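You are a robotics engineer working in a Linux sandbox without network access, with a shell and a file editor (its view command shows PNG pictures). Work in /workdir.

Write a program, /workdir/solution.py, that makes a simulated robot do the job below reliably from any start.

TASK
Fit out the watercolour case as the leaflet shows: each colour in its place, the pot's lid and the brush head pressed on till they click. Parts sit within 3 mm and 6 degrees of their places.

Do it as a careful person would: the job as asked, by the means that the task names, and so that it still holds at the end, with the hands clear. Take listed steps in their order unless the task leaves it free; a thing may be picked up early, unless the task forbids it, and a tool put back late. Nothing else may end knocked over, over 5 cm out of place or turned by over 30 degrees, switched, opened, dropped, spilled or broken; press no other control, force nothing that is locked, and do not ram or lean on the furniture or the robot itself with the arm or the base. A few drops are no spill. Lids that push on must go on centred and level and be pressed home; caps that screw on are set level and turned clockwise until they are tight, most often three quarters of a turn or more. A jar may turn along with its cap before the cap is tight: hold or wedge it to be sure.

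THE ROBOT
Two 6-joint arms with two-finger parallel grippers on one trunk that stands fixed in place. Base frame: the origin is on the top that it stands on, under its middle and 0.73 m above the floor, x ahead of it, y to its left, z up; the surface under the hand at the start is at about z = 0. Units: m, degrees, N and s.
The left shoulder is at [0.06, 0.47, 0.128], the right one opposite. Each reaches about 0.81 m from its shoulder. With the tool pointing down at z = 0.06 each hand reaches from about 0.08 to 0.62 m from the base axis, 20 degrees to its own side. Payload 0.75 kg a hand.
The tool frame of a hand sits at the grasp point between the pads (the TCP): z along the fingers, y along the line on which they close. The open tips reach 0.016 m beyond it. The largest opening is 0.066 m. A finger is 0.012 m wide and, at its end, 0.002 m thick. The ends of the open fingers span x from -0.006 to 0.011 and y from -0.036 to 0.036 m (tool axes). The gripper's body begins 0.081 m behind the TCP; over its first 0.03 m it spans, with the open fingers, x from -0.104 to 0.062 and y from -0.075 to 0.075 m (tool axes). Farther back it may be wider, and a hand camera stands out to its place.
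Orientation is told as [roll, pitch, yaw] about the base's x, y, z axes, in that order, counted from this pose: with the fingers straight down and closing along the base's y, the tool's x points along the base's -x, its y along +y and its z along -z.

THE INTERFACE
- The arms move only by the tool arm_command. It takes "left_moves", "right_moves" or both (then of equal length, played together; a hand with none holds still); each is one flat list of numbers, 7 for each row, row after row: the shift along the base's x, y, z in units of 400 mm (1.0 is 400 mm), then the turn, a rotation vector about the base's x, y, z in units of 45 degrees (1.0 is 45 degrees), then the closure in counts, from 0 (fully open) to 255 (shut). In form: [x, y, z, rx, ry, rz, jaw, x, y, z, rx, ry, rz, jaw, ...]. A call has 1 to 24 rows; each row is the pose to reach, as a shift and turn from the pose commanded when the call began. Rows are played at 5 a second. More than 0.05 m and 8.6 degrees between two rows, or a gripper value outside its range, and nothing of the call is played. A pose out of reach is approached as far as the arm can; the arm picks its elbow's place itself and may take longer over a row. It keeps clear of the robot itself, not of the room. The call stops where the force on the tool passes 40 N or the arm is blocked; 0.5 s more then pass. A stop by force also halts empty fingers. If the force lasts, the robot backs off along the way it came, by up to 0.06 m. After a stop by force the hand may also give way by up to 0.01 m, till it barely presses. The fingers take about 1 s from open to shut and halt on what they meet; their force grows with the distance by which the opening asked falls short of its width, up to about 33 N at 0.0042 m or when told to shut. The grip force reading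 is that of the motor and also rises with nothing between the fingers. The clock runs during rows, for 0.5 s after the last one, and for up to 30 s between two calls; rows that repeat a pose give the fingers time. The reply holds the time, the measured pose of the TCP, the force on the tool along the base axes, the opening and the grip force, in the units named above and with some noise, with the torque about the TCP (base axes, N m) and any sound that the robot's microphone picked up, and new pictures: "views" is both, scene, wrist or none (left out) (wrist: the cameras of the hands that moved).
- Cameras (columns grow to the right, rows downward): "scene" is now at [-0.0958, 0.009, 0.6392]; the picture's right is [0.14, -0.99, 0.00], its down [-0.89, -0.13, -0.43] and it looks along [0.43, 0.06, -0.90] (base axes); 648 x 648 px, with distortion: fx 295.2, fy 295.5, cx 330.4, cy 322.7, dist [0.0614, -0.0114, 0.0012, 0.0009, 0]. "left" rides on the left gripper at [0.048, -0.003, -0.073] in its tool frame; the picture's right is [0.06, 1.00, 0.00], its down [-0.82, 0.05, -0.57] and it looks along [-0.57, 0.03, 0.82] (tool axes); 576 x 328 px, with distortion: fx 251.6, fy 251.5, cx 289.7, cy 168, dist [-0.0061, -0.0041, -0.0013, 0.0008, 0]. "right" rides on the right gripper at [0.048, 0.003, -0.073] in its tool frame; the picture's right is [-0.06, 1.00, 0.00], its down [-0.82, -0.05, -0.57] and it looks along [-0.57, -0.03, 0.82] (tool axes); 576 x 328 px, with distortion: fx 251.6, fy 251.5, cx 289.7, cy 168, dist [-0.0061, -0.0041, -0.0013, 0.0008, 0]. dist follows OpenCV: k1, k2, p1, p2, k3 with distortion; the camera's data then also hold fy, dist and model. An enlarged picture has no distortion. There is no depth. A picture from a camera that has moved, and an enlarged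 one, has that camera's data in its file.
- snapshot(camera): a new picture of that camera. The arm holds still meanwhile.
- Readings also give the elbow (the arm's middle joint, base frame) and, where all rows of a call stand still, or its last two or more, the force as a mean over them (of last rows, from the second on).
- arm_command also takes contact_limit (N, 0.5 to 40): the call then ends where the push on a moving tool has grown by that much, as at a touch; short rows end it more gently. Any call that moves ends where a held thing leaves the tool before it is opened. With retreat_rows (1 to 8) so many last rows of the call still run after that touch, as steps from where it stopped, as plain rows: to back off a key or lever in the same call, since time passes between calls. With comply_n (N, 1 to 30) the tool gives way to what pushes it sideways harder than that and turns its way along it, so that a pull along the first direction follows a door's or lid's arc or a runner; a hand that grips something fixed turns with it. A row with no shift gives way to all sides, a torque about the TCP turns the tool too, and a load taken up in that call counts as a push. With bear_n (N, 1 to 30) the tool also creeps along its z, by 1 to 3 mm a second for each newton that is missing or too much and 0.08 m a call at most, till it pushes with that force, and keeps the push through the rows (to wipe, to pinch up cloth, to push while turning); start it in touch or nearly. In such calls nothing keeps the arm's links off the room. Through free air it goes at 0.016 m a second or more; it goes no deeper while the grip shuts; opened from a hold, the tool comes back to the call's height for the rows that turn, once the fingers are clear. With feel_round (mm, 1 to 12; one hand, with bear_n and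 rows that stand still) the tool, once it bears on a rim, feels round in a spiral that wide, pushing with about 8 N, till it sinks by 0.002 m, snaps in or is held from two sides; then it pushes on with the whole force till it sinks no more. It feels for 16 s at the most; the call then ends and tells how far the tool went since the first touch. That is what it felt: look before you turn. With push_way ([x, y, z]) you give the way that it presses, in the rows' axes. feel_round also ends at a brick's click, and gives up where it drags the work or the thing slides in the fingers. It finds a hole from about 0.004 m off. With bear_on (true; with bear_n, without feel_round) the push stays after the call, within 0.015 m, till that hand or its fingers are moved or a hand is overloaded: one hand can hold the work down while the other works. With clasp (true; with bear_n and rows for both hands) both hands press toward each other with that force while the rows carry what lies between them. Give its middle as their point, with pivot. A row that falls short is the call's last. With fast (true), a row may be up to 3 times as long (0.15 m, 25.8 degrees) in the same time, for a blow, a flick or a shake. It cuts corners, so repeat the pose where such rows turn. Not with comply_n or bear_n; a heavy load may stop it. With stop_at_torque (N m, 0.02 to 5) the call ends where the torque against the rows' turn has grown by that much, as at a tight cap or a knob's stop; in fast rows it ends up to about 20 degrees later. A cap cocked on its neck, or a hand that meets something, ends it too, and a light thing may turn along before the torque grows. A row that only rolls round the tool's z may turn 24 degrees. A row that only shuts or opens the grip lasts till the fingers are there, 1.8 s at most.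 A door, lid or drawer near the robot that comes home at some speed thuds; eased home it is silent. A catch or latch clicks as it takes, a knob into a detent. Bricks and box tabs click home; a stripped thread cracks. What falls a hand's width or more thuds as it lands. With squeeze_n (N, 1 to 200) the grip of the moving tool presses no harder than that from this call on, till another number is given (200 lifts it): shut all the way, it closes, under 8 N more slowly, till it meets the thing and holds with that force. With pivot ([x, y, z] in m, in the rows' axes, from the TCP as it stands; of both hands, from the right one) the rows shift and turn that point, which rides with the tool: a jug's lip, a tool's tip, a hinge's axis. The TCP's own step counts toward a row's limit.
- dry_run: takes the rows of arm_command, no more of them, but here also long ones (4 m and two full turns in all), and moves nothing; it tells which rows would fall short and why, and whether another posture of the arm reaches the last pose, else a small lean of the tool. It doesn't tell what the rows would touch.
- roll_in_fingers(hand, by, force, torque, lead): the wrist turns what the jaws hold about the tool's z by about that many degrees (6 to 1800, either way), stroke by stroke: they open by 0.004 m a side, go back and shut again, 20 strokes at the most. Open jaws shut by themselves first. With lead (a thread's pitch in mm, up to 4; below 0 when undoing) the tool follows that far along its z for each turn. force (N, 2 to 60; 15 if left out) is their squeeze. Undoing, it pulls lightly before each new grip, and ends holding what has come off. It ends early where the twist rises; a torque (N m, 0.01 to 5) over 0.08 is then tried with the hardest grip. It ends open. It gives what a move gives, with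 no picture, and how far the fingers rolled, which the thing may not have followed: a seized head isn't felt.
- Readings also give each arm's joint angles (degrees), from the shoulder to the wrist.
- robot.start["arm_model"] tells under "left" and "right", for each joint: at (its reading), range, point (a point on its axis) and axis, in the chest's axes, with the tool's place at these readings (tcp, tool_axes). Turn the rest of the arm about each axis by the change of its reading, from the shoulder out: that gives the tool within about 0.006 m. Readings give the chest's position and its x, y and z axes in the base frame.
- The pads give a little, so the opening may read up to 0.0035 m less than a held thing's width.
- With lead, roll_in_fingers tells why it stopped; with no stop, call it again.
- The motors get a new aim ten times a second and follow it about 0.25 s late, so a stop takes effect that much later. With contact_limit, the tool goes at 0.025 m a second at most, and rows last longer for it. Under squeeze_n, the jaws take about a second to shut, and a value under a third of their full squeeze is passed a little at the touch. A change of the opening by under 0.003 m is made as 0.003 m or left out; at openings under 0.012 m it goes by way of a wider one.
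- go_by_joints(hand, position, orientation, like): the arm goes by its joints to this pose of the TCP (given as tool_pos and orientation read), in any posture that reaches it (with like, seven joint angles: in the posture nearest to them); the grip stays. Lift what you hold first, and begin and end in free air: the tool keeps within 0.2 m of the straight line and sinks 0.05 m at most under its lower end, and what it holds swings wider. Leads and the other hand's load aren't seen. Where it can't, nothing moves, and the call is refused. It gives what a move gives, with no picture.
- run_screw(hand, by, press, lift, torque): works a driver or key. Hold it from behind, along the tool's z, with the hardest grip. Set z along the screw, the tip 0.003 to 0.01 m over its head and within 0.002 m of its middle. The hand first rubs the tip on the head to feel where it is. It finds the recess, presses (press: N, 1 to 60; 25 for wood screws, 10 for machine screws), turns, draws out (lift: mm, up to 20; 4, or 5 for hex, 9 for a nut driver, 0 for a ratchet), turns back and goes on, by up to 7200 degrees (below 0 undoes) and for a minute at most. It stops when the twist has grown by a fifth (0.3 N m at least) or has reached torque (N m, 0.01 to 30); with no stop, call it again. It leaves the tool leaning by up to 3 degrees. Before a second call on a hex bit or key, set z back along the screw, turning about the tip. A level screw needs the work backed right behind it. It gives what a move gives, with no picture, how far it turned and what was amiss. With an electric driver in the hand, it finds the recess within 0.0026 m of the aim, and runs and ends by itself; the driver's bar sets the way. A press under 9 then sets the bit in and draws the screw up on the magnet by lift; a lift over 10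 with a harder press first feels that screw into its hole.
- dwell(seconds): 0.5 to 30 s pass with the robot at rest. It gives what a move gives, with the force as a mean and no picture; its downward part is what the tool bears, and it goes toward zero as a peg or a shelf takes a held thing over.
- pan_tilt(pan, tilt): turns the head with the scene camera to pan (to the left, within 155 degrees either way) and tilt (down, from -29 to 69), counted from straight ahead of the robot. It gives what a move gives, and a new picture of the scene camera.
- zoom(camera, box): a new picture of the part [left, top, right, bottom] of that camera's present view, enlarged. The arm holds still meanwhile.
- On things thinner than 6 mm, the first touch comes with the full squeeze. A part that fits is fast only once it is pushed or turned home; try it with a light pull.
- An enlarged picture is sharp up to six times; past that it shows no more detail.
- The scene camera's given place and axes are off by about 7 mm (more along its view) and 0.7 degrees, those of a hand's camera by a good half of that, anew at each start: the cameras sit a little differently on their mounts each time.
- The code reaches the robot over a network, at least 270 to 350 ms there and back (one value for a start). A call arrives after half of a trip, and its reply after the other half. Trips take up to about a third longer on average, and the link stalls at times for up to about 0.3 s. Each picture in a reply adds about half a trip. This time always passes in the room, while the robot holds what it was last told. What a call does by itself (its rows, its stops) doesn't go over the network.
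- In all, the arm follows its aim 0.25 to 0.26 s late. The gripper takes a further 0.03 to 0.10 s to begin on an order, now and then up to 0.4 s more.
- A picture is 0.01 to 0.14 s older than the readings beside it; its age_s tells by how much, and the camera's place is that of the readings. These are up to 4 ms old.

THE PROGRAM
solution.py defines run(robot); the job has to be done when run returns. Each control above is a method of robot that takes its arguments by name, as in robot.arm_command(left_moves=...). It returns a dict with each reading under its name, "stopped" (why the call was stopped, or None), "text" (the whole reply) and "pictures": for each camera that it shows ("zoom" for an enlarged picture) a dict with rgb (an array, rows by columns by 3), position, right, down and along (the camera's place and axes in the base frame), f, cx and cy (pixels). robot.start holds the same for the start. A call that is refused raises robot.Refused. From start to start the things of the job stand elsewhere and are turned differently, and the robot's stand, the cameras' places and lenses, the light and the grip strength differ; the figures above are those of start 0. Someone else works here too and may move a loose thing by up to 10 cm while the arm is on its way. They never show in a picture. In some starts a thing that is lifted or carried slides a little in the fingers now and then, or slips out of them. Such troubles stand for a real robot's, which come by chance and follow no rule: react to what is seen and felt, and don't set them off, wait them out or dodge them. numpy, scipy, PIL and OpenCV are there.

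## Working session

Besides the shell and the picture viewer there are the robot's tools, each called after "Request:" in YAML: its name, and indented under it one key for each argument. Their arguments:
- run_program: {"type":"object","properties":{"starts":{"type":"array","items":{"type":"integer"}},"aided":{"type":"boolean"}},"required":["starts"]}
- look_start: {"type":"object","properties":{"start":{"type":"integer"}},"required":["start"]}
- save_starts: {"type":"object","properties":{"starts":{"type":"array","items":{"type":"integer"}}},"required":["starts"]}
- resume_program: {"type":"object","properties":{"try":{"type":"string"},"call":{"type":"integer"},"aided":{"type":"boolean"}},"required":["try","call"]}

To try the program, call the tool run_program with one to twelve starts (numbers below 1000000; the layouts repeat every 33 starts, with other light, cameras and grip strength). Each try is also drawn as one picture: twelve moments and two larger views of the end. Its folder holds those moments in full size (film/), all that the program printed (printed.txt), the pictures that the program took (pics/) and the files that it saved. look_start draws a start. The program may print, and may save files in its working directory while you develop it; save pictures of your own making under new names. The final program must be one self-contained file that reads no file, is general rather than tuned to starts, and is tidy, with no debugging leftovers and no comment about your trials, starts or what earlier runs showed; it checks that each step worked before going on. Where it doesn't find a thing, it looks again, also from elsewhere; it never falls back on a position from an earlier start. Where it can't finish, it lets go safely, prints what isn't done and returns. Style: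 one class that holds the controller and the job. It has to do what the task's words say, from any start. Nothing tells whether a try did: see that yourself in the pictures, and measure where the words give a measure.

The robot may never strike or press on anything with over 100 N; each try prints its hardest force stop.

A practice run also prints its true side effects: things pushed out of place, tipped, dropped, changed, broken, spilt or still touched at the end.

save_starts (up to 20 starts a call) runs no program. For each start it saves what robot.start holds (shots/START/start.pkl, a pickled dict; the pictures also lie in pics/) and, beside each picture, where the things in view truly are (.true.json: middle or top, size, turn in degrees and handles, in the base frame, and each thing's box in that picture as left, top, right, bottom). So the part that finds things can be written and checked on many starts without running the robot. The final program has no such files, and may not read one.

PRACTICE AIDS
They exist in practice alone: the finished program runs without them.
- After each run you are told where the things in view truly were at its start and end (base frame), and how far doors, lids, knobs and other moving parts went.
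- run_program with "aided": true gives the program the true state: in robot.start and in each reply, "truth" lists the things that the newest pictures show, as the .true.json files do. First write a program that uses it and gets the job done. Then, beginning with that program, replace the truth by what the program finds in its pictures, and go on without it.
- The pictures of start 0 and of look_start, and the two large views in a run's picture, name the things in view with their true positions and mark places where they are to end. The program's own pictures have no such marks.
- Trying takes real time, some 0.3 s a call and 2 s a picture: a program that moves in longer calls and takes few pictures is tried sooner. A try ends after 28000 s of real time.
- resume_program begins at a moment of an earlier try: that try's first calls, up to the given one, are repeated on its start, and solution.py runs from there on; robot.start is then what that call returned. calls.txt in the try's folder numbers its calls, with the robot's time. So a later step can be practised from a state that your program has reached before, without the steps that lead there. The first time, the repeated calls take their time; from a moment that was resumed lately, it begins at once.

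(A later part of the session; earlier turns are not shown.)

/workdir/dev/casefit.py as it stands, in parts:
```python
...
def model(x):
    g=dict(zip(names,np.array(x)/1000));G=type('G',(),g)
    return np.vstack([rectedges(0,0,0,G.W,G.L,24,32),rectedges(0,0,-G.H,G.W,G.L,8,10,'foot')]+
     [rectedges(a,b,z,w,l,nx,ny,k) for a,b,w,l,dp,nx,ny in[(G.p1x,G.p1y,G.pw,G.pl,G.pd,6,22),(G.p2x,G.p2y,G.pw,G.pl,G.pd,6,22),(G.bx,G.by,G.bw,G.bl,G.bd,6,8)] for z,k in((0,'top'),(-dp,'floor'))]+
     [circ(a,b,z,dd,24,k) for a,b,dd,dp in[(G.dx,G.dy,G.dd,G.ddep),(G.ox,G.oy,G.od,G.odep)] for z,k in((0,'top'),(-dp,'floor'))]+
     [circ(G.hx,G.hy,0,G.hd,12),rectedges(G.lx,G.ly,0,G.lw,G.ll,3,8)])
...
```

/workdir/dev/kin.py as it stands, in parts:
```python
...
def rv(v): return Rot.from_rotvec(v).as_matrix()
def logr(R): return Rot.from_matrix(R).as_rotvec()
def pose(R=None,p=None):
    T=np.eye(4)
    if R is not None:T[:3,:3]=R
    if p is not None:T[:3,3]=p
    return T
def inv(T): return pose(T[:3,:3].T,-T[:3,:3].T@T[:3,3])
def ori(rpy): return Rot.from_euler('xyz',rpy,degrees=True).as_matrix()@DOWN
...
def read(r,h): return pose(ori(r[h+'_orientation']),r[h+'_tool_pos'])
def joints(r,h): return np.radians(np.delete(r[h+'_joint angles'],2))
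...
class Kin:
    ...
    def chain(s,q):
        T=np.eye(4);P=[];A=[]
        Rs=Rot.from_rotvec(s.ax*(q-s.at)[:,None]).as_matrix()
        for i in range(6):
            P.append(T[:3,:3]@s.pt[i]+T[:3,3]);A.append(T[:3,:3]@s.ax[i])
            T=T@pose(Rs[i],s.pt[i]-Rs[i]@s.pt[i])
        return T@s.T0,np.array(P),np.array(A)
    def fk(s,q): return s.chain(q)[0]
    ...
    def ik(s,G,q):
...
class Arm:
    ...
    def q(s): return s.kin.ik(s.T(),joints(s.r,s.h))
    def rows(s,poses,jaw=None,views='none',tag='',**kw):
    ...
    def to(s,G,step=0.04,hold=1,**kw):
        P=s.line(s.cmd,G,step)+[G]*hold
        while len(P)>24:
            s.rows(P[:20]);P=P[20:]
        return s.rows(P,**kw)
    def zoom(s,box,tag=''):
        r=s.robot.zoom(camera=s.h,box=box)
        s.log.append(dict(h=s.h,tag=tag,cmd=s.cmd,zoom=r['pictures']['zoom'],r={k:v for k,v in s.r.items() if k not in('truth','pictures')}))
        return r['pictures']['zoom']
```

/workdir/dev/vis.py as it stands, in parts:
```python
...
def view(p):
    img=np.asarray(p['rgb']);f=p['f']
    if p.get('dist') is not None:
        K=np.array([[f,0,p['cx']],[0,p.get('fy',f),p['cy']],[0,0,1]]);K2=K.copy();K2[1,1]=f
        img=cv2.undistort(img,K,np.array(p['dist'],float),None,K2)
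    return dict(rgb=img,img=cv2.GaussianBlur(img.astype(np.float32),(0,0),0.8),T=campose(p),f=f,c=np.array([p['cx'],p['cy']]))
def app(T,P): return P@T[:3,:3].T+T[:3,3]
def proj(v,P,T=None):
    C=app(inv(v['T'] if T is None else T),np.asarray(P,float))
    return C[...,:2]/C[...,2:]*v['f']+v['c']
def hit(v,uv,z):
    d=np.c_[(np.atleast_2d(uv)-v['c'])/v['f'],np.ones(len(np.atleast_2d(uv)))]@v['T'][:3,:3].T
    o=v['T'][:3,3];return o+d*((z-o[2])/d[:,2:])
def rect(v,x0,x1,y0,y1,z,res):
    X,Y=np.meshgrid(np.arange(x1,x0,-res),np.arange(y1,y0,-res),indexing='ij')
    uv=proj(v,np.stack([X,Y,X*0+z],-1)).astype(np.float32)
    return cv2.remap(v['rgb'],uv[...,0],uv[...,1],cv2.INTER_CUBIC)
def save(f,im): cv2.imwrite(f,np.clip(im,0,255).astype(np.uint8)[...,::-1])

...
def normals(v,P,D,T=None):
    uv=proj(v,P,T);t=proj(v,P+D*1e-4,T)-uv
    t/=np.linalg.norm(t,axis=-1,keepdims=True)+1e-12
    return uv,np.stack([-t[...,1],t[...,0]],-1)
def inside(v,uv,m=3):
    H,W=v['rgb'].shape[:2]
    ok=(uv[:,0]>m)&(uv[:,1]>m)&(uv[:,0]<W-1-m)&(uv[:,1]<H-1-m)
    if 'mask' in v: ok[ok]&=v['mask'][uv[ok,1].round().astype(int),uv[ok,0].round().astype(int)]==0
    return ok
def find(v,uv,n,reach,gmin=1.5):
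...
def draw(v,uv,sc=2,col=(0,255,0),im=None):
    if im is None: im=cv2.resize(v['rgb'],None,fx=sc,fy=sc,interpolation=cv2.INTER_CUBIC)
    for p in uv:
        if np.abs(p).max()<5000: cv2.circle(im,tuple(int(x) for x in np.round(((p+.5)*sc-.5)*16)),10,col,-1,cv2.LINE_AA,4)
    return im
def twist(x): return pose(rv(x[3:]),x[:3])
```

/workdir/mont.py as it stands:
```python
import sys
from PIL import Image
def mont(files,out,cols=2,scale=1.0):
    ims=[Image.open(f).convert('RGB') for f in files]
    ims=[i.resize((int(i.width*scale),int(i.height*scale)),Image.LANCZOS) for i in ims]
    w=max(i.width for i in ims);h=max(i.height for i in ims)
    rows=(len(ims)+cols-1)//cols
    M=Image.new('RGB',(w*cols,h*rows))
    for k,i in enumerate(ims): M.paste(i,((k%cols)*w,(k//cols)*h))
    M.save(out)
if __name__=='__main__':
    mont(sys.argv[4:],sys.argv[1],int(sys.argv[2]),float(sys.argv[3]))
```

```bash
cd /workdir/dev; cat > armfit2.py <<'EOF'
import pickle
from vis import *
from scipy.optimize import least_squares
np.set_printoptions(suppress=True,linewidth=200)
d=pickle.load(open('../runs/006_start0/log.pkl','rb'))
V=pickle.load(open('/tmp/V2.pkl','rb'))
D={}
for h in('left','right'):
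    K=Kin(d['start'],h)
    W=[v for v in V if v['h']==h and v['m']<0.3]
    Xs=[inv(read(v['e']['r'],h))@v['T'] for v in W]
    X=pose(Rot.from_matrix([a[:3,:3] for a in Xs]).mean().as_matrix(),np.mean([a[:3,3] for a in Xs],0))
    for v,a in list(zip(W,Xs))[:8]:
        r=v['e']['r']
        print(((a[:3,3]-X[:3,3])*1000).round(2),np.degrees(logr(a[:3,:3]@X[:3,:3].T)).round(2),((K.fk(joints(r,h))[:3,3]-r[h+'_tool_pos'])*1000).round(2),r['chest position'],r[h+'_joint angles'],r['pictures'][h]['age_s'])
    D[h]=(K,W,X)
def tq(K,q):
    T,P,A=K.chain(q)
    ms=[(0.8,(P[1]+P[2])/2,1),(0.7,(P[2]+P[4])/2,2),(0.9,T[:3,3]-0.13*T[:3,2],5),(0.1,T[:3,3]-0.1*T[:3,2]+0.05*T[:3,0],5)]
    return np.array([sum(np.cross(c-P[j],[0,0,-9.8*m])@A[j] for m,c,k in ms if k>=j) for j in range(6)])
for src in('cam','tcp'):
  for h,(K,W,X) in D.items():
    for v in W:
        v['q']=K.ik(v['T']@inv(X) if src=='cam' else read(v['e']['r'],h),joints(v['e']['r'],h));v['tq']=tq(K,v['q'])
  def res(x):
    C=pose(rv([0,0,x[3]]),x[:3]);out=[]
    for k,(h,(K,W,X)) in enumerate(D.items()):
        y=x[11+12*k:23+12*k]
        for v in W:
            P=v['P'].copy();P[:3,3]*=1+x[4]
            E=inv(K.fk(v['q']+y[:6]+x[5:11]*v['tq'])@X@twist(y[6:]))@C@P
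            out.append(np.r_[E[:3,3]*1000,np.degrees(logr(E[:3,:3]))*4])
    return np.r_[np.ravel(out),x[5:]*5]
  x=np.zeros(35);x[:3]=[0.36,0.09,0.034]
  s=least_squares(res,x,x_scale=0.01,loss='soft_l1');x=s.x
  r=s.fun[:-30].reshape(-1,6)/[1,1,1,4,4,4]
  print(src,np.sqrt((r**2).mean(0)).round(2),x[:5].round(4),np.degrees(x[5:11]).round(2))
  for k in range(2):
      y=x[11+12*k:23+12*k];print(np.degrees(y[:6]).round(2),(y[6:9]*1000).round(1),np.degrees(y[9:]).round(2))
EOF
python armfit2.py
```

```text
[-0.49 -0.08  0.07] [ 0.02 -0.01 -0.06] [ 0.42  0.38 -0.11] [0.0001, 0.0002, 0.1281] [57.0, 1.0, 0.0, 89.8, -10.4, 83.7, 4.5] 0.035
[0.36 0.24 0.1 ] [-0.03 -0.04 -0.01] [-0.17  0.6  -0.07] [0.0001, 0.0002, 0.1281] [27.7, 4.6, 0.0, 88.7, 16.5, 85.3, -82.1] 0.047
[ 0.06  0.31 -0.11] [ 0.01 -0.06  0.  ] [-0.05 -0.1  -0.09] [0.0001, 0.0002, 0.1281] [11.5, 10.8, 0.0, 79.6, 28.6, 98.6, -70.2] 0.025
[-0.56 -0.06 -0.06] [ 0.02 -0.07 -0.01] [0.33 0.09 0.51] [0.0001, 0.0002, 0.1281] [34.8, 0.0, 0.0, 95.0, 19.5, 78.5, -10.6] 0.041
[-0.22  0.11  0.39] [ 0.06 -0.08  0.02] [-0.19 -0.05  0.08] [0.0001, 0.0002, 0.1281] [64.1, -7.4, 0.0, 117.5, -13.4, 51.4, 20.5] 0.023
[-0.09  0.46  0.11] [-0.03  0.    0.01] [ 0.39  0.24 -0.23] [0.0001, 0.0002, 0.1281] [9.7, -7.6, 0.0, 105.6, 32.0, 84.3, -66.1] 0.049
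[-0.11  0.29  0.23] [-0.    0.   -0.04] [-0.15  0.03 -0.54] [0.0001, 0.0002, 0.1281] [29.1, -12.1, 0.0, 124.5, 35.3, 51.1, -64.8] 0.044
[ 0.1   0.63 -0.15] [-0.03  0.01 -0.02] [0.29 0.09 0.03] [0.0001, 0.0002, 0.1281] [59.5, 0.1, 0.0, 94.9, -12.5, 71.6, -43.1] 0.031
[-0.18 -0.13  0.14] [ 0.04 -0.   -0.01] [ 0.03 -0.01 -0.03] [0.0001, 0.0002, 0.1281] [57.8, 29.7, 0.0, 72.9, 24.3, 57.0, 43.9] 0.05
[-0.16  0.04  0.09] [-0.04 -0.   -0.01] [ 0.02  0.1  -0.01] [0.0001, 0.0002, 0.1281] [57.0, -17.5, 0.0, 111.2, -2.4, 57.6, -43.1] 0.023
[0.14 0.07 0.21] [-0.05  0.05 -0.04] [ 0.05  0.28 -0.39] [0.0001, 0.0002, 0.1281] [54.4, -24.0, 0.0, 113.9, 5.1, 62.3, -10.4] 0.029
[ 0.51  0.   -0.01] [-0.02 -0.07 -0.  ] [ 0.64  0.06 -0.32] [0.0001, 0.0002, 0.1281] [68.3, 42.2, 0.0, 44.4, -3.6, 79.8, 128.7] 0.031
[-0.17 -0.13 -0.12] [ 0.02  0.05 -0.04] [ 0.35 -0.14 -0.57] [0.0001, 0.0002, 0.1281] [48.9, 14.8, 0.0, 93.9, 29.4, 51.0, -52.2] 0.022
[-0.32 -0.07  0.07] [ 0.01  0.08 -0.02] [-0.06  0.42  0.53] [0.0001, 0.0002, 0.1281] [40.3, -19.4, 0.0, 118.0, 24.3, 55.4, -44.7] 0.031
[-0.13 -0.05  0.18] [ 0.02  0.04 -0.03] [-0.27  0.36 -0.28] [0.0001, 0.0002, 0.1281] [59.6, 8.6, 0.0, 83.0, 16.9, 68.6, 33.0] 0.044
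[ 0.49  0.07 -0.21] [ 0.01 -0.06  0.  ] [-0.41  0.39 -0.17] [0.0001, 0.0002, 0.1281] [72.6, 25.0, 0.0, 63.7, -6.1, 72.5, 104.0] 0.045
cam [0.53 0.67 0.29 0.06 0.1  0.07] [ 0.3564  0.0818  0.0377 -0.0057  0.0014] [-0.    0.03 -0.09  0.45 -0.01 -1.96]
[ 1.48 -0.39  0.51 -2.86 -0.77  0.35] [-1.2 -1.7  2.2] [ 0.58  0.4  -0.15]
[-0.27 -0.74  0.46  1.08  0.22  0.29] [-3.4 -3.1 -2.9] [-0.06 -0.41  0.07]
tcp [0.58 0.68 0.32 0.07 0.11 0.08] [ 0.356   0.0819  0.0379 -0.005   0.002 ] [ 0.    0.02 -0.09  0.43 -0.08 -1.11]
[ 1.48 -0.32  0.41 -2.84 -0.8   0.38] [-1.5 -1.9  1.7] [ 0.6   0.42 -0.16]
[-0.19 -0.63  0.37  1.04  0.25  0.31] [-3.5 -2.8 -3.6] [-0.08 -0.41  0.1 ]
```

```bash
cd /workdir/dev; cat > cal0.py <<'EOF'
import pickle
from vis import *
from scipy.optimize import least_squares
d=pickle.load(open('../runs/006_start0/log.pkl','rb'))
V=pickle.load(open('/tmp/V2.pkl','rb'))
C=pose(None,[0.356,0.082,0.034])
out={'C':C}
for h in('left','right'):
    K=Kin(d['start'],h)
    W=[v for v in V if v['h']==h and v['m']<0.3]
    Xs=[inv(read(v['e']['r'],h))@v['T'] for v in W]
    X=pose(Rot.from_matrix([a[:3,:3] for a in Xs]).mean().as_matrix(),np.mean([a[:3,3] for a in Xs],0))
    for v in W:v['q']=K.ik(read(v['e']['r'],h),joints(v['e']['r'],h))
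    def res(x):
        o=[]
        for v in W:
            E=inv(twist(x[12:])@K.fk(v['q']+x[:6])@X@twist(x[6:12]))@C@v['P']
            o.append(np.r_[E[:3,3]*1000,np.degrees(logr(E[:3,:3]))*4])
        return np.r_[np.ravel(o),x[:12]*5,x[12:15]*50,x[15:]*50]
    s=least_squares(res,np.zeros(18),x_scale=0.01,loss='soft_l1');x=s.x
    print(np.sqrt((s.fun[:-18].reshape(-1,6)**2).mean(0)),np.degrees(x[:6]).round(2),(x[6:9]*1000).round(1),(x[12:15]*1000).round(1),np.degrees(x[15:]).round(2))
    out[h]=dict(dq=x[:6],X=X@twist(x[6:12]),B=twist(x[12:]))
    print(out[h]['X'].round(4))
out['scene']=C@V[0]['P']
print(out['scene'],V[0]['T'])
pickle.dump(out,open('cal0.pkl','wb'))
v=dict(V[0]);v['T']=out['scene']
for p,z in[((0,0),0)]:pass
for p in d['sc'][3:]:
    v=view(p);v['T']=out['scene']
    for t in d['start']['truth']:
        c=np.array(t['centre']);c[2]=t['foot_top_z'][1]
        print(t['name'],proj(v,c).round()) if 0 else 0
v=view(d['sc'][4]);v['T']=out['scene']
im=rect(v,0.12,0.62,-0.4,0.0,0.012,0.0005).copy()
v=view(d['sc'][3]);v['T']=out['scene']
im2=rect(v,0.12,0.62,0.15,0.55,0.012,0.0005).copy()
save('/tmp/a.png',np.hstack([im2,im]))
EOF
python cal0.py
```

```text
[0.40795738 0.27807379 0.19754388 0.33321595 0.35701144 0.27260432] [ 1.13 -0.53 -0.   -3.06 -0.8   0.3 ] [-1.3 -1.7  1.6] [-4.3 -2.4 -4.6] [0.18 0.54 0.09]
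[[ 0.0645 -0.8213 -0.5668  0.0478]
 [ 0.9979  0.0502  0.0408 -0.0039]
 [-0.0051 -0.5682  0.8228 -0.0703]
 [ 0.      0.      0.      1.    ]]
[0.42971747 0.29447559 0.24212287 0.27893812 0.38015194 0.28384127] [-0.19 -0.42 -0.26  0.72  0.32  0.12] [-4.  -2.1 -4.3] [-2.2  1.  -3.8] [ 0.1   0.5  -0.06]
[[-6.180e-02 -8.155e-01 -5.755e-01  5.200e-02]
 [ 9.981e-01 -4.670e-02 -4.100e-02 -7.000e-04]
 [ 6.600e-03 -5.769e-01  8.168e-01 -7.460e-02]
 [ 0.000e+00  0.000e+00  0.000e+00  1.000e+00]]
[[ 0.14416377 -0.8966862   0.41853394 -0.10439963]
 [-0.98951521 -0.13436645  0.05296512  0.00270869]
 [ 0.00874382 -0.42178135 -0.90665541  0.63533913]
 [ 0.          0.          0.          1.        ]] [[ 1.38799961e-01 -8.93999834e-01  4.26026839e-01 -9.58000000e-02]
 [-9.90320438e-01 -1.25301294e-01  5.97077453e-02  9.00000000e-03]
 [ 3.00007571e-06 -4.30190519e-01 -9.02738122e-01  6.39200000e-01]
 [ 0.00000000e+00  0.00000000e+00  0.00000000e+00  1.00000000e+00]]
```

View /tmp/a.png

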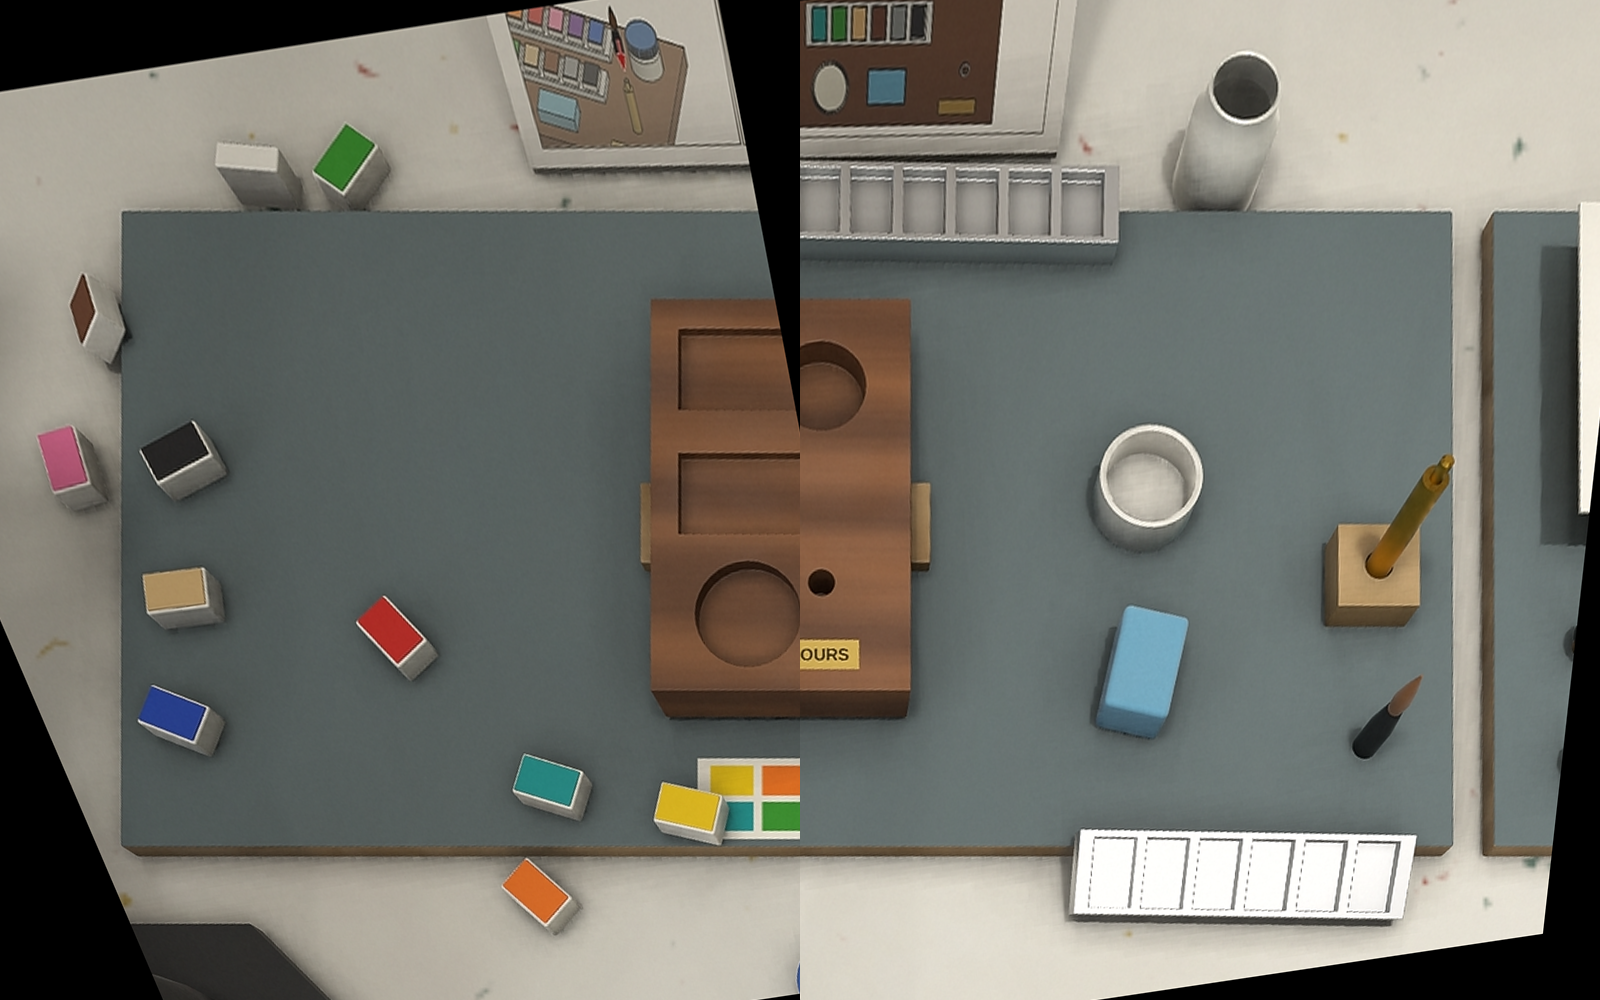

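```bash
cd /workdir; cat > solution.py <<'EOF'
import sys,pickle
sys.path.insert(0,'/workdir/dev')
from vis import *
cal=pickle.load(open('/workdir/dev/cal0.pkl','rb'))
def run(robot):
    log=[]
    L=Arm(robot,'left',log);R=Arm(robot,'right',log)
    def true(A): c=cal[A.h];return c['B']@A.kin.fk(A.q()+c['dq'])
    def goto(A,G):
        c=cal[A.h];q=A.kin.ik(inv(c['B'])@G,A.q())-c['dq'];A.to(A.kin.fk(q),hold=2)
    def shoot(A,p,size,tag):
        c=cal[A.h];T=true(A)@c['X'];pc=app(inv(T),np.array(p));s=robot.start['pictures'][A.h]
        u=pc[:2]/pc[2]*s['f']+[s['cx'],s['cy']];hh=size/pc[2]*s['f']/2;hw=hh*576/328
        z=A.zoom([max(0,u[0]-hw),max(0,u[1]-hh),min(576,u[0]+hw),min(328,u[1]+hh)],tag);A.log[-1]['T']=T
    def look(A,p,size,tag,yaws,h=0.05,back=0.015,lean=0):
        for y in yaws:
            Rr=ori([0,0,y])@rv([0,np.radians(lean),0])
            goto(A,pose(Rr,np.array(p)+Rr@[-back,0,-h]))
            shoot(A,p,size,tag)
        G=true(A);G[2,3]=0.17;goto(A,G)
    look(L,[0.3,0.349,0.02],0.05,'pan',[-46,44,0],0.04)
    goto(L,pose(ori([0,0,0]),[0.14,0.125,0.17]))
    look(L,[0.135,0.125,0.01],0.07,'lid',[-90,-60],0.05)
    goto(L,pose(ori([0,0,0]),[0.3,0.3,0.17]))
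    for j in(0,128,200):
        L.rows([L.cmd]*6,jaw=j);print(L.r['left_width']);L.zoom([170,90,430,238],'finger')
    goto(L,pose(ori([0,0,0]),[0.3,0.5,0.25]))
    goto(R,pose(ori([0,0,0]),[0.372,-0.171,0.2]))
    look(R,[0.372,-0.171,0.02],0.08,'dish',[0,60],0.06)
    look(R,[0.28,-0.168,0.025],0.08,'block',[0,-60],0.06)
    goto(R,pose(ori([0,0,0]),[0.47,-0.08,0.17]))
    look(R,[0.505,-0.04,0.02],0.06,'carrier',[0],0.05,-0.01)
    look(R,[0.505,-0.09,0.02],0.11,'carrier',[0],0.06,-0.01)
    goto(R,pose(ori([0,0,0]),[0.5,-0.205,0.17]))
    look(R,[0.54,-0.205,0.035],0.1,'pot',[0,30],0.07,-0.03)
    goto(R,pose(ori([0,0,0]),[0.3,-0.28,0.2]))
    look(R,[0.326,-0.286,0.065],0.12,'handle',[0,80],0.09,-0.04)
    look(R,[0.326,-0.286,0.1],0.035,'handle',[0,80],0.05,-0.02)
    look(R,[0.245,-0.283,0.04],0.07,'head',[0,45],0.07,-0.03)
    pickle.dump(dict(log=log,start=robot.start),open('log.pkl','wb'))
EOF
```

```text
(no output)
```

Request:
run_program:
  starts: [0]
  aided: true

```text
start 0: the program ran to its end; ended at 104 s after 61 calls; force stops 0; side effects: none; picture: runs/007_start0/film.png
truly, at the start (base frame, m): pan carrier middle [0.512, -0.074, 0.018], turned -91.0 degrees; pan carrier middle [0.185, -0.22, 0.013], turned -91.0 degrees; yellow paint pan middle [0.213, 0.203, 0.019], turned 167.0 degrees; orange paint pan middle [0.177, 0.283, 0.007], turned 138.0 degrees; red paint pan middle [0.3, 0.349, 0.019], turned -46.0 degrees; pink paint pan middle [0.394, 0.52, 0.007], turned -74.0 degrees; purple paint pan middle [0.209, 0.091, 0.019], turned 162.0 degrees; blue paint pan middle [0.259, 0.456, 0.019], turned -21.0 degrees; teal paint pan middle [0.226, 0.272, 0.019], turned 163.0 degrees; green paint pan middle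 [0.545, 0.379, 0.007], turned 55.0 degrees; beige paint pan middle [0.32, 0.455, 0.019], turned 7.0 degrees; brown paint pan middle [0.464, 0.502, 0.014], turned -58.0 degrees; grey paint pan middle [0.539, 0.423, 0.01], turned 154.0 degrees; black paint pan middle [0.388, 0.455, 0.019], turned 28.0 degrees; mixing dish middle [0.372, -0.171, 0.021], turned 10.0 degrees; blotting block middle [0.28, -0.168, 0.023], turned 167.0 degrees
truly, at the end (base frame, m): pan carrier middle [0.512, -0.074, 0.018], turned -91.0 degrees; pan carrier middle [0.185, -0.22, 0.013], turned -91.0 degrees; yellow paint pan middle [0.213, 0.203, 0.019], turned 167.0 degrees; orange paint pan middle [0.177, 0.283, 0.007], turned 138.0 degrees; red paint pan middle [0.3, 0.349, 0.019], turned -46.0 degrees; pink paint pan middle [0.394, 0.52, 0.007], turned -74.0 degrees; purple paint pan middle [0.209, 0.091, 0.019], turned 162.0 degrees; blue paint pan middle [0.259, 0.456, 0.019], turned -21.0 degrees; teal paint pan middle [0.226, 0.272, 0.019], turned 163.0 degrees; green paint pan middle [0.545, 0.379, 0.007], turned 55.0 degrees; beige paint pan middle [0.32, 0.455, 0.019], turned 7.0 degrees; brown paint pan middle [0.464, 0.502, 0.014], turned -58.0 degrees; grey paint pan middle [0.539, 0.423, 0.01], turned 154.0 degrees; black paint pan middle [0.388, 0.455, 0.019], turned 28.0 degrees; mixing dish middle [0.372, -0.171, 0.021], turned 10.0 degrees; blotting block middle [0.28, -0.168, 0.023], turned 167.0 degrees
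0.0661
0.033
0.014
```

```bash
cd /workdir; python mont.py /tmp/a.png 3 1 runs/007_start0/pics/*_zoom.png; ls runs/007_start0/pics/*_zoom.png | wc -l; python -c "
from PIL import Image;i=Image.open('/tmp/a.png');print(i.size);i.crop((0,0,i.width,328*4)).save('/tmp/a1.png');i.crop((0,328*4,i.width,i.height)).save('/tmp/a2.png')"
```

```text
22
(1728, 2608)
```

View /tmp/a1.png

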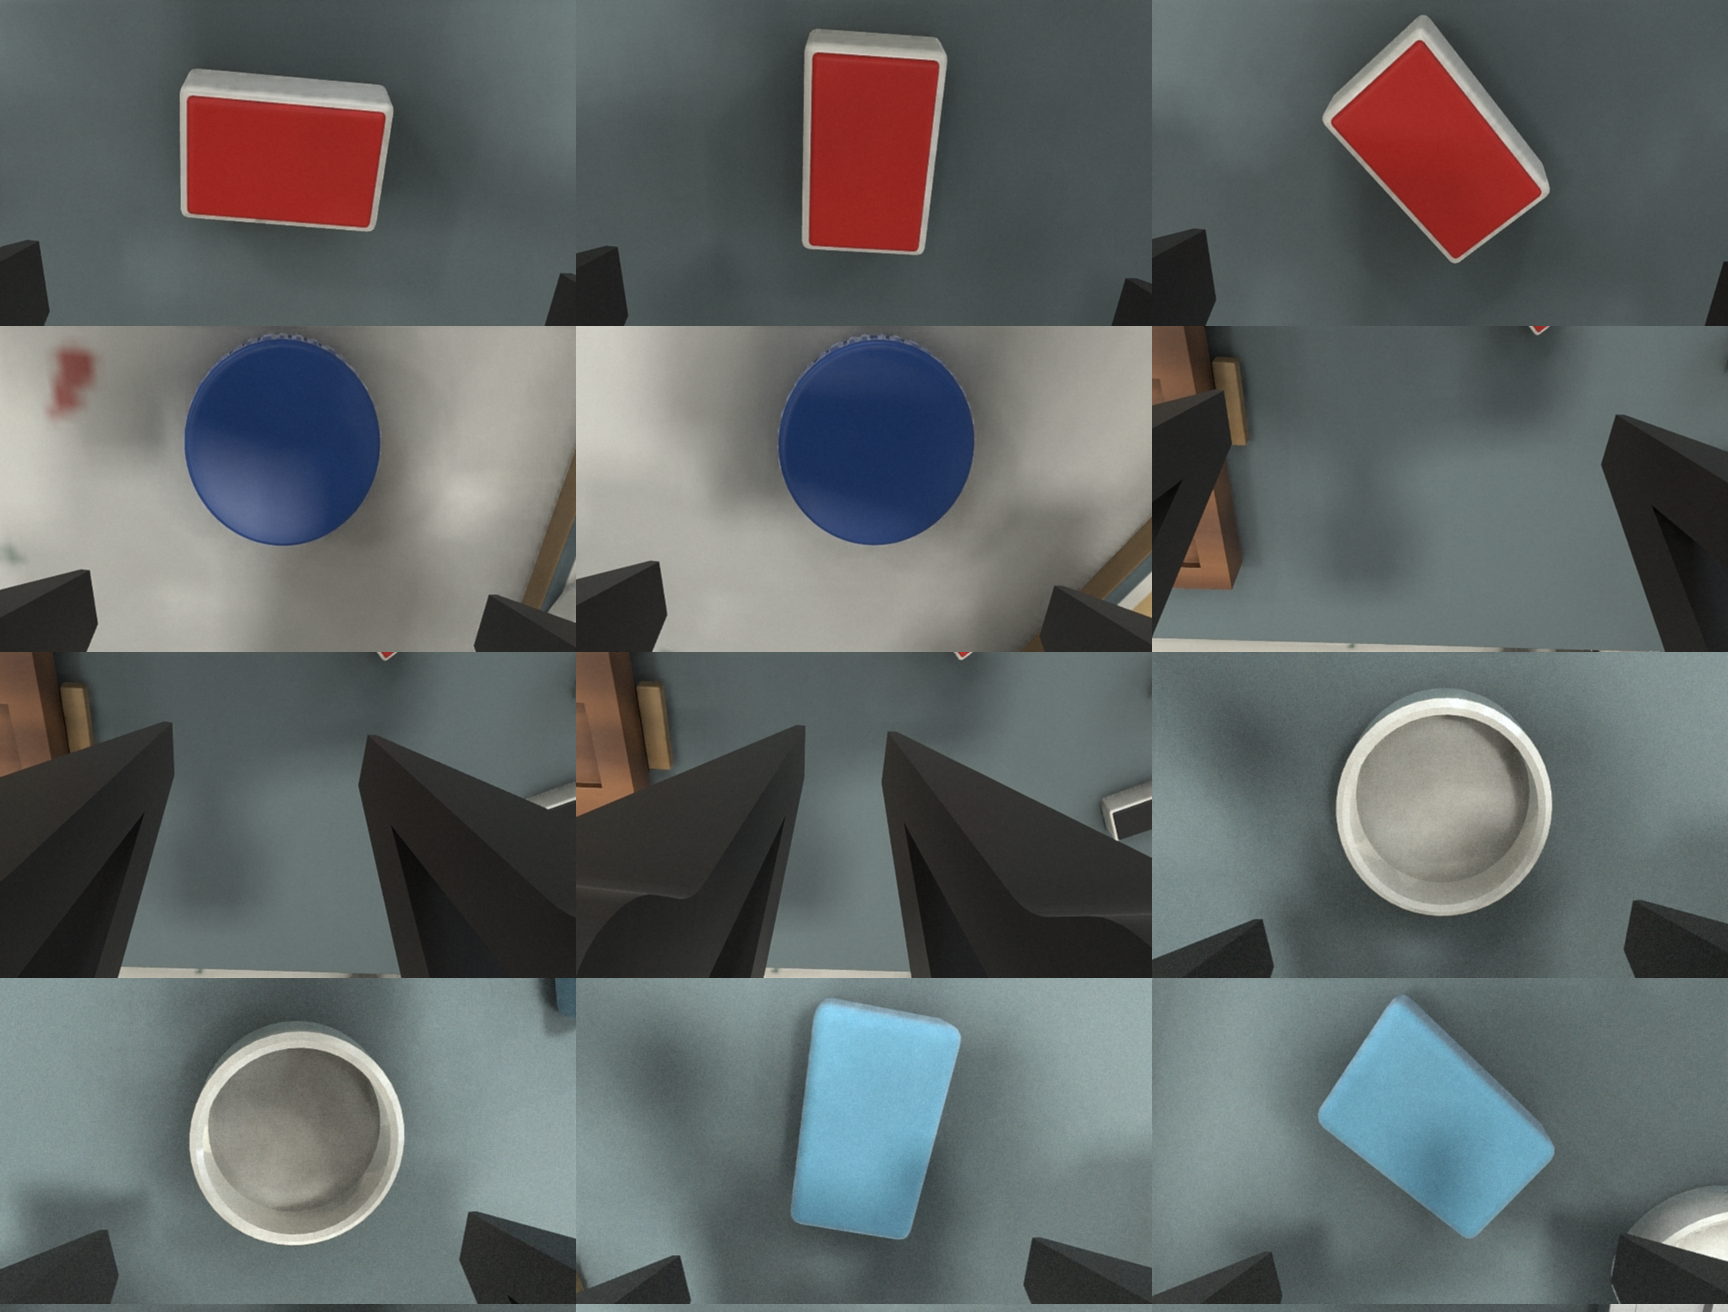

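View /tmp/a2.png

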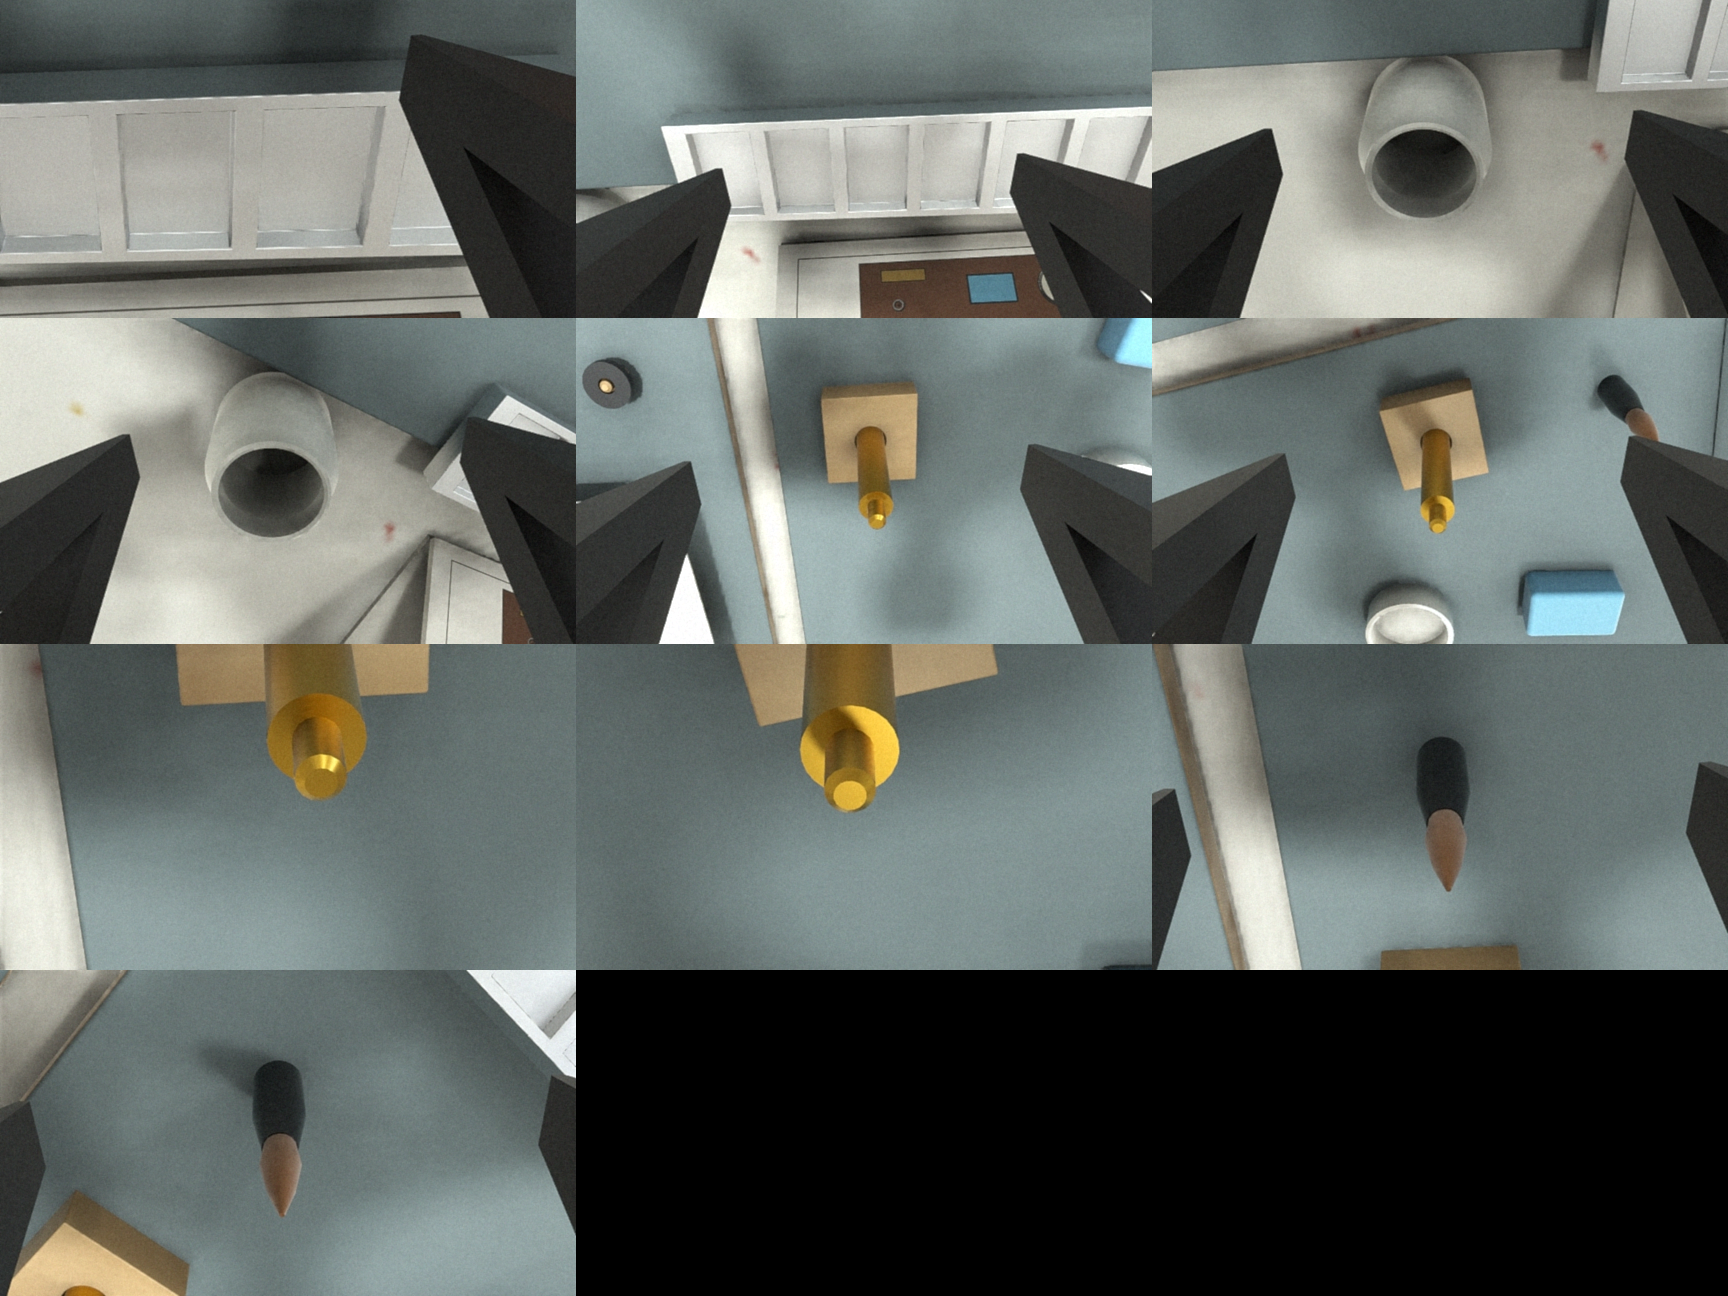

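```bash
cd /workdir/dev; cat > shp.py <<'EOF'
from vis import *
UP=np.array([0.,0,1])
def unit(v): return v/(np.linalg.norm(v,axis=-1,keepdims=True)+1e-12)
def rows(P,D,N1,N2,r=0,side=0,slope=0,w=1):
    n=len(P);b=lambda a,k:np.broadcast_to(np.asarray(a,float).reshape(-1,k),(n,k))
    return np.hstack([P,b(D,3),b(N1,3),b(N2,3),b(r,1),b(side,1),b(slope,1),b(w,1)])
def line(a,b,n,N1,N2=None,**kw):
    a=np.array(a,float);b=np.array(b,float);t=(np.arange(n)+0.9)/(n+0.8)
    return rows(a+t[:,None]*(b-a),unit(b-a),N1,N1 if N2 is None else N2,**kw)
def faces(kind,out):
    up=np.broadcast_to(UP,np.shape(out))
    return {'flat':(up,up),'top':(up,out),'foot':(-up,out),'floor':(-out,-out)}[kind]
def rect_(c,sx,sy,nx,ny,kind='flat',**kw):
    out=[]
    for s in(1,-1):
        out.append(line(np.add(c,(-sx/2,s*sy/2,0)),np.add(c,(sx/2,s*sy/2,0)),nx,*faces(kind,np.array([0.,s,0])),**kw))
        out.append(line(np.add(c,(s*sx/2,-sy/2,0)),np.add(c,(s*sx/2,sy/2,0)),ny,*faces(kind,np.array([s,0.,0])),**kw))
    return np.vstack(out)
def ring(c,d,n,kind='flat',**kw):
    a=(np.arange(n)+.5)*2*np.pi/n;u=np.c_[np.cos(a),np.sin(a),0*a]
    return rows(u*d/2+c,np.cross(UP,u),*faces(kind,u),**kw)
def box(sx,sy,z0,z1,n,r=0,w=1):
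    sx-=2*r;sy-=2*r;z0+=r;z1-=r
    out=[rect_((0,0,z1),sx,sy,n[0],n[1],'top',r=r,w=w),rect_((0,0,z0),sx,sy,n[0],n[1],'foot',r=r,w=w)]
    for a in(1,-1):
        for b in(1,-1): out.append(line((a*sx/2,b*sy/2,z0),(a*sx/2,b*sy/2,z1),n[2],(a,0,0),(0,b,0),r=r,w=w))
    return np.vstack(out)
def limbs(z0,d0,z1,d1,n,w=1):
    t=(np.arange(n)+0.7)/(n+0.4);P=np.outer(z0+t*(z1-z0),UP)
    return np.vstack([rows(P,UP,UP,UP,(d0+t*(d1-d0))/2,s,(d1-d0)/2/(z1-z0),w) for s in(1,-1)])
def outline(E,c):
    P,D,N1,N2=E[:,0:3],E[:,3:6],E[:,6:9],E[:,9:12];r,side,slope,w=E[:,12:].T
    v=c[...,None,:]-P;u=unit(v)
    f1=(u*N1).sum(-1);f2=(u*N2).sum(-1)
    mid=unit(N1+N2);sil=unit(np.cross(D,u));sil=sil*np.sign((sil*mid).sum(-1))[...,None]
    both=np.minimum(f1,f2)>0
    n=np.where(both[...,None],mid,sil)
    wt=w*(np.maximum(f1,f2)>0.03)*np.where(both&(r>0),0.15,1)
    T=np.broadcast_to(D,n.shape).copy();k=side!=0
    if k.any():
        vk=v[...,k,:];rad=vk*[1,1,0];dist=np.linalg.norm(rad,axis=-1)+1e-9;e=rad/dist[...,None]
        cs=(slope[k]*vk[...,2]+r[k])/dist
        n[...,k,:]=e*np.clip(cs,-1,1)[...,None]+np.cross(UP,e)*(side[k]*np.sqrt(np.maximum(1-cs**2,0)))[...,None]
        T[...,k,:]=UP+slope[k,None]*n[...,k,:];wt[...,k]=w[k]*(np.abs(cs)<0.9)
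    return P+r[:,None]*n,T,wt
def mm(E):
    E=np.vstack(E).copy();E[:,:3]/=1000;E[:,12]/=1000;return E
EOF
cat > partfit.py <<'EOF'
import pickle,sys
from shp import *
from scipy.optimize import least_squares
d=pickle.load(open('../runs/007_start0/log.pkl','rb'));cal=pickle.load(open('cal0.pkl','rb'))
d6=pickle.load(open('../runs/006_start0/log.pkl','rb'))
import json,glob
from PIL import Image
def sv(i,run='003'):
    p=json.load(open(f'../runs/{run}_start0/pics/{i:03d}_zoom.json'));p['rgb']=np.array(Image.open(f'../runs/{run}_start0/pics/{i:03d}_zoom.png').convert('RGB'));v=view(p);v['T']=cal['scene'];v['sc']=1;return v
def views(tag):
    out=[]
    for e in d['log']:
        if 'zoom' in e and e['tag']==tag:
            v=view(e['zoom']);v['T']=e['T'];v['mask']=cv2.dilate(cv2.morphologyEx((v['img'].max(2)<(62 if tag!='head' else 0)).astype(np.uint8),cv2.MORPH_OPEN,np.ones((15,15)))*(tag not in('pot','lid')),np.ones((9,9)));out.append(v)
    return out
def pfit(V,model,g0,fixed,p0,reaches=(24,16,10,7,5,4,3,3),tilt=False):
    names=[k for k in g0 if k not in fixed];g=dict(g0)
    x=np.r_[[g0[k] for k in names],np.zeros(5+3*len(V))];n=len(names)
    def unpack(x):
        G=type('G',(),{**g0,**dict(zip(names,x[:n]))})
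        O=pose(rv(np.radians([x[n+3],x[n+4],0])*tilt)@rv([0,0,np.radians(p0[3]+x[n+2])]),np.array(p0[:3])+[x[n]/1000,x[n+1]/1000,0])
        return mm(model(G)),[inv(O)@v['T']@twist(np.r_[x[n+5+3*i:n+8+3*i]/1000,0,0,0]) for i,v in enumerate(V)],O
    for it,reach in enumerate(reaches):
        E,Ts,O=unpack(x);M=[]
        for v,T in zip(V,Ts):
            P,D,w=outline(E,T[:3,3]);uv,nr=normals(v,P,D,T);k=np.where((w>0.2)&inside(v,uv))[0]
            off,gs=find(v,uv[k],nr[k],reach,1.0);ok=gs>0;k=k[ok];M.append((k,uv[k]+nr[k]*off[ok,None],nr[k]))
        def res(x):
            E,Ts,O=unpack(x)
            return np.concatenate([((proj(v,outline(E,T[:3,3])[0][k],T)-uv)*nr).sum(1) for v,T,(k,uv,nr) in zip(V,Ts,M)]+[(x[:n]-[g0[k] for k in names])*(30 if it<2 else 0.05),x[n+5:]*1.5,x[n+3:n+5]*.1])
        s=least_squares(res,x,loss='soft_l1' if it<4 else 'cauchy',f_scale=reach/8,max_nfev=12);x=s.x
    E,Ts,O=unpack(x)
    print({k:round(float(a),2) for k,a in zip(names,x)},'pose',O[:3,3].round(4),x[n+2:n+5].round(1),'dv',x[n+5:].round(1),'res',np.median(np.abs(s.fun)).round(2))
    ims=[]
    for v,T in zip(V,Ts):
        P,D,w=outline(E,T[:3,3]);uv=proj(v,P[w>0],T);im=draw(v,uv,1,im=v['rgb'].copy())
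        c=np.clip(uv.mean(0),[160,163],np.array(im.shape[1::-1])-[160,163]);ims.append(cv2.getRectSubPix(im,(320,326),tuple(map(float,c))))
    while len(ims)<5:ims.append(ims[0]*0)
    return np.hstack(ims[:5])
if __name__=='__main__':
    o=[]
    o.append(pfit(views('pan')+[sv(9)],lambda G:[box(G.w,G.l,0,G.h,(8,12,5),G.r),rect_((0,0,G.ph),G.pw,G.pl,8,12)],dict(w=20,l=31,h=13.5,r=1,ph=14,pw=17.6,pl=28.6),['ph'],[0.3,0.349,0.012,-46]))
    o.append(pfit(views('block')+[sv(6)],lambda G:[box(G.w,G.l,0,G.h,(12,8,5),G.r)],dict(w=50,l=32,h=22,r=2.5),['h'],[0.28,-0.168,0.012,167]))
    o.append(pfit(views('dish')+[sv(6)],lambda G:[ring((0,0,G.h),G.D,36,'top'),ring((0,0,G.h),G.d,36),ring((0,0,G.zb),G.Db,36,'foot'),ring((0,0,G.f),G.df,36,'floor'),limbs(0,G.D,G.h,G.D,4)],dict(h=18,D=50,d=44,zb=0,Db=49,f=3,df=43),['h','zb'],[0.372,-0.171,0.012,0]))
    v=sv(3);p=hit(v,[(1296-1036)/.8,238/.8],0.014)[0];print(p)
    o.append(pfit(views('lid')+[v],lambda G:[ring((0,0,G.h-1),G.D-2,36,'top',r=1),ring((0,0,0),G.Db,36,'foot'),limbs(0,G.Db,G.h,G.Db,4)],dict(h=14,D=41,Db=42),[],[p[0],p[1],0,0],reaches=(40,24,16,10,7,5,4,3)))
    save('/tmp/a.png',np.vstack(o))
EOF
python partfit.py
```

```text
{'w': 19.82, 'l': 29.91, 'h': 13.75, 'r': 0.61, 'pw': 17.78, 'pl': 29.55} pose [0.2992 0.349  0.012 ] [-0.4 -0.   0. ] dv [-0.1  2.  -2.7 -0.1  3.1 -2.6  0.1  2.6 -2.9 -0.9 -3.  -0. ] res 0.14
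{'w': 49.73, 'l': 31.81, 'r': 3.13} pose [ 0.2772 -0.1673  0.012 ] [0.4 0.  0. ] dv [-0.1 -0.1 -2.2 -1.5  1.1 -1.7 -0.2 -0.3  0. ] res 0.06
{'D': 49.71, 'd': 49.72, 'Db': 48.23, 'f': 4.08, 'df': 43.59} pose [ 0.3688 -0.1704  0.012 ] [-0.6  0.   0. ] dv [-0.1 -0.1 -2.3  1.5  0.5 -2.  -0.  -0.5 -0. ] res 0.1
[0.13036668 0.13030883 0.014     ]
{'h': 11.78, 'D': 40.92, 'Db': 40.86} pose [0.1332 0.1318 0.    ] [8.5 0.  0. ] dv [ 0.1  1.7 -1.8 -0.1  2.  -1.8 -0.1 -1.7  0. ] res 0.08
```

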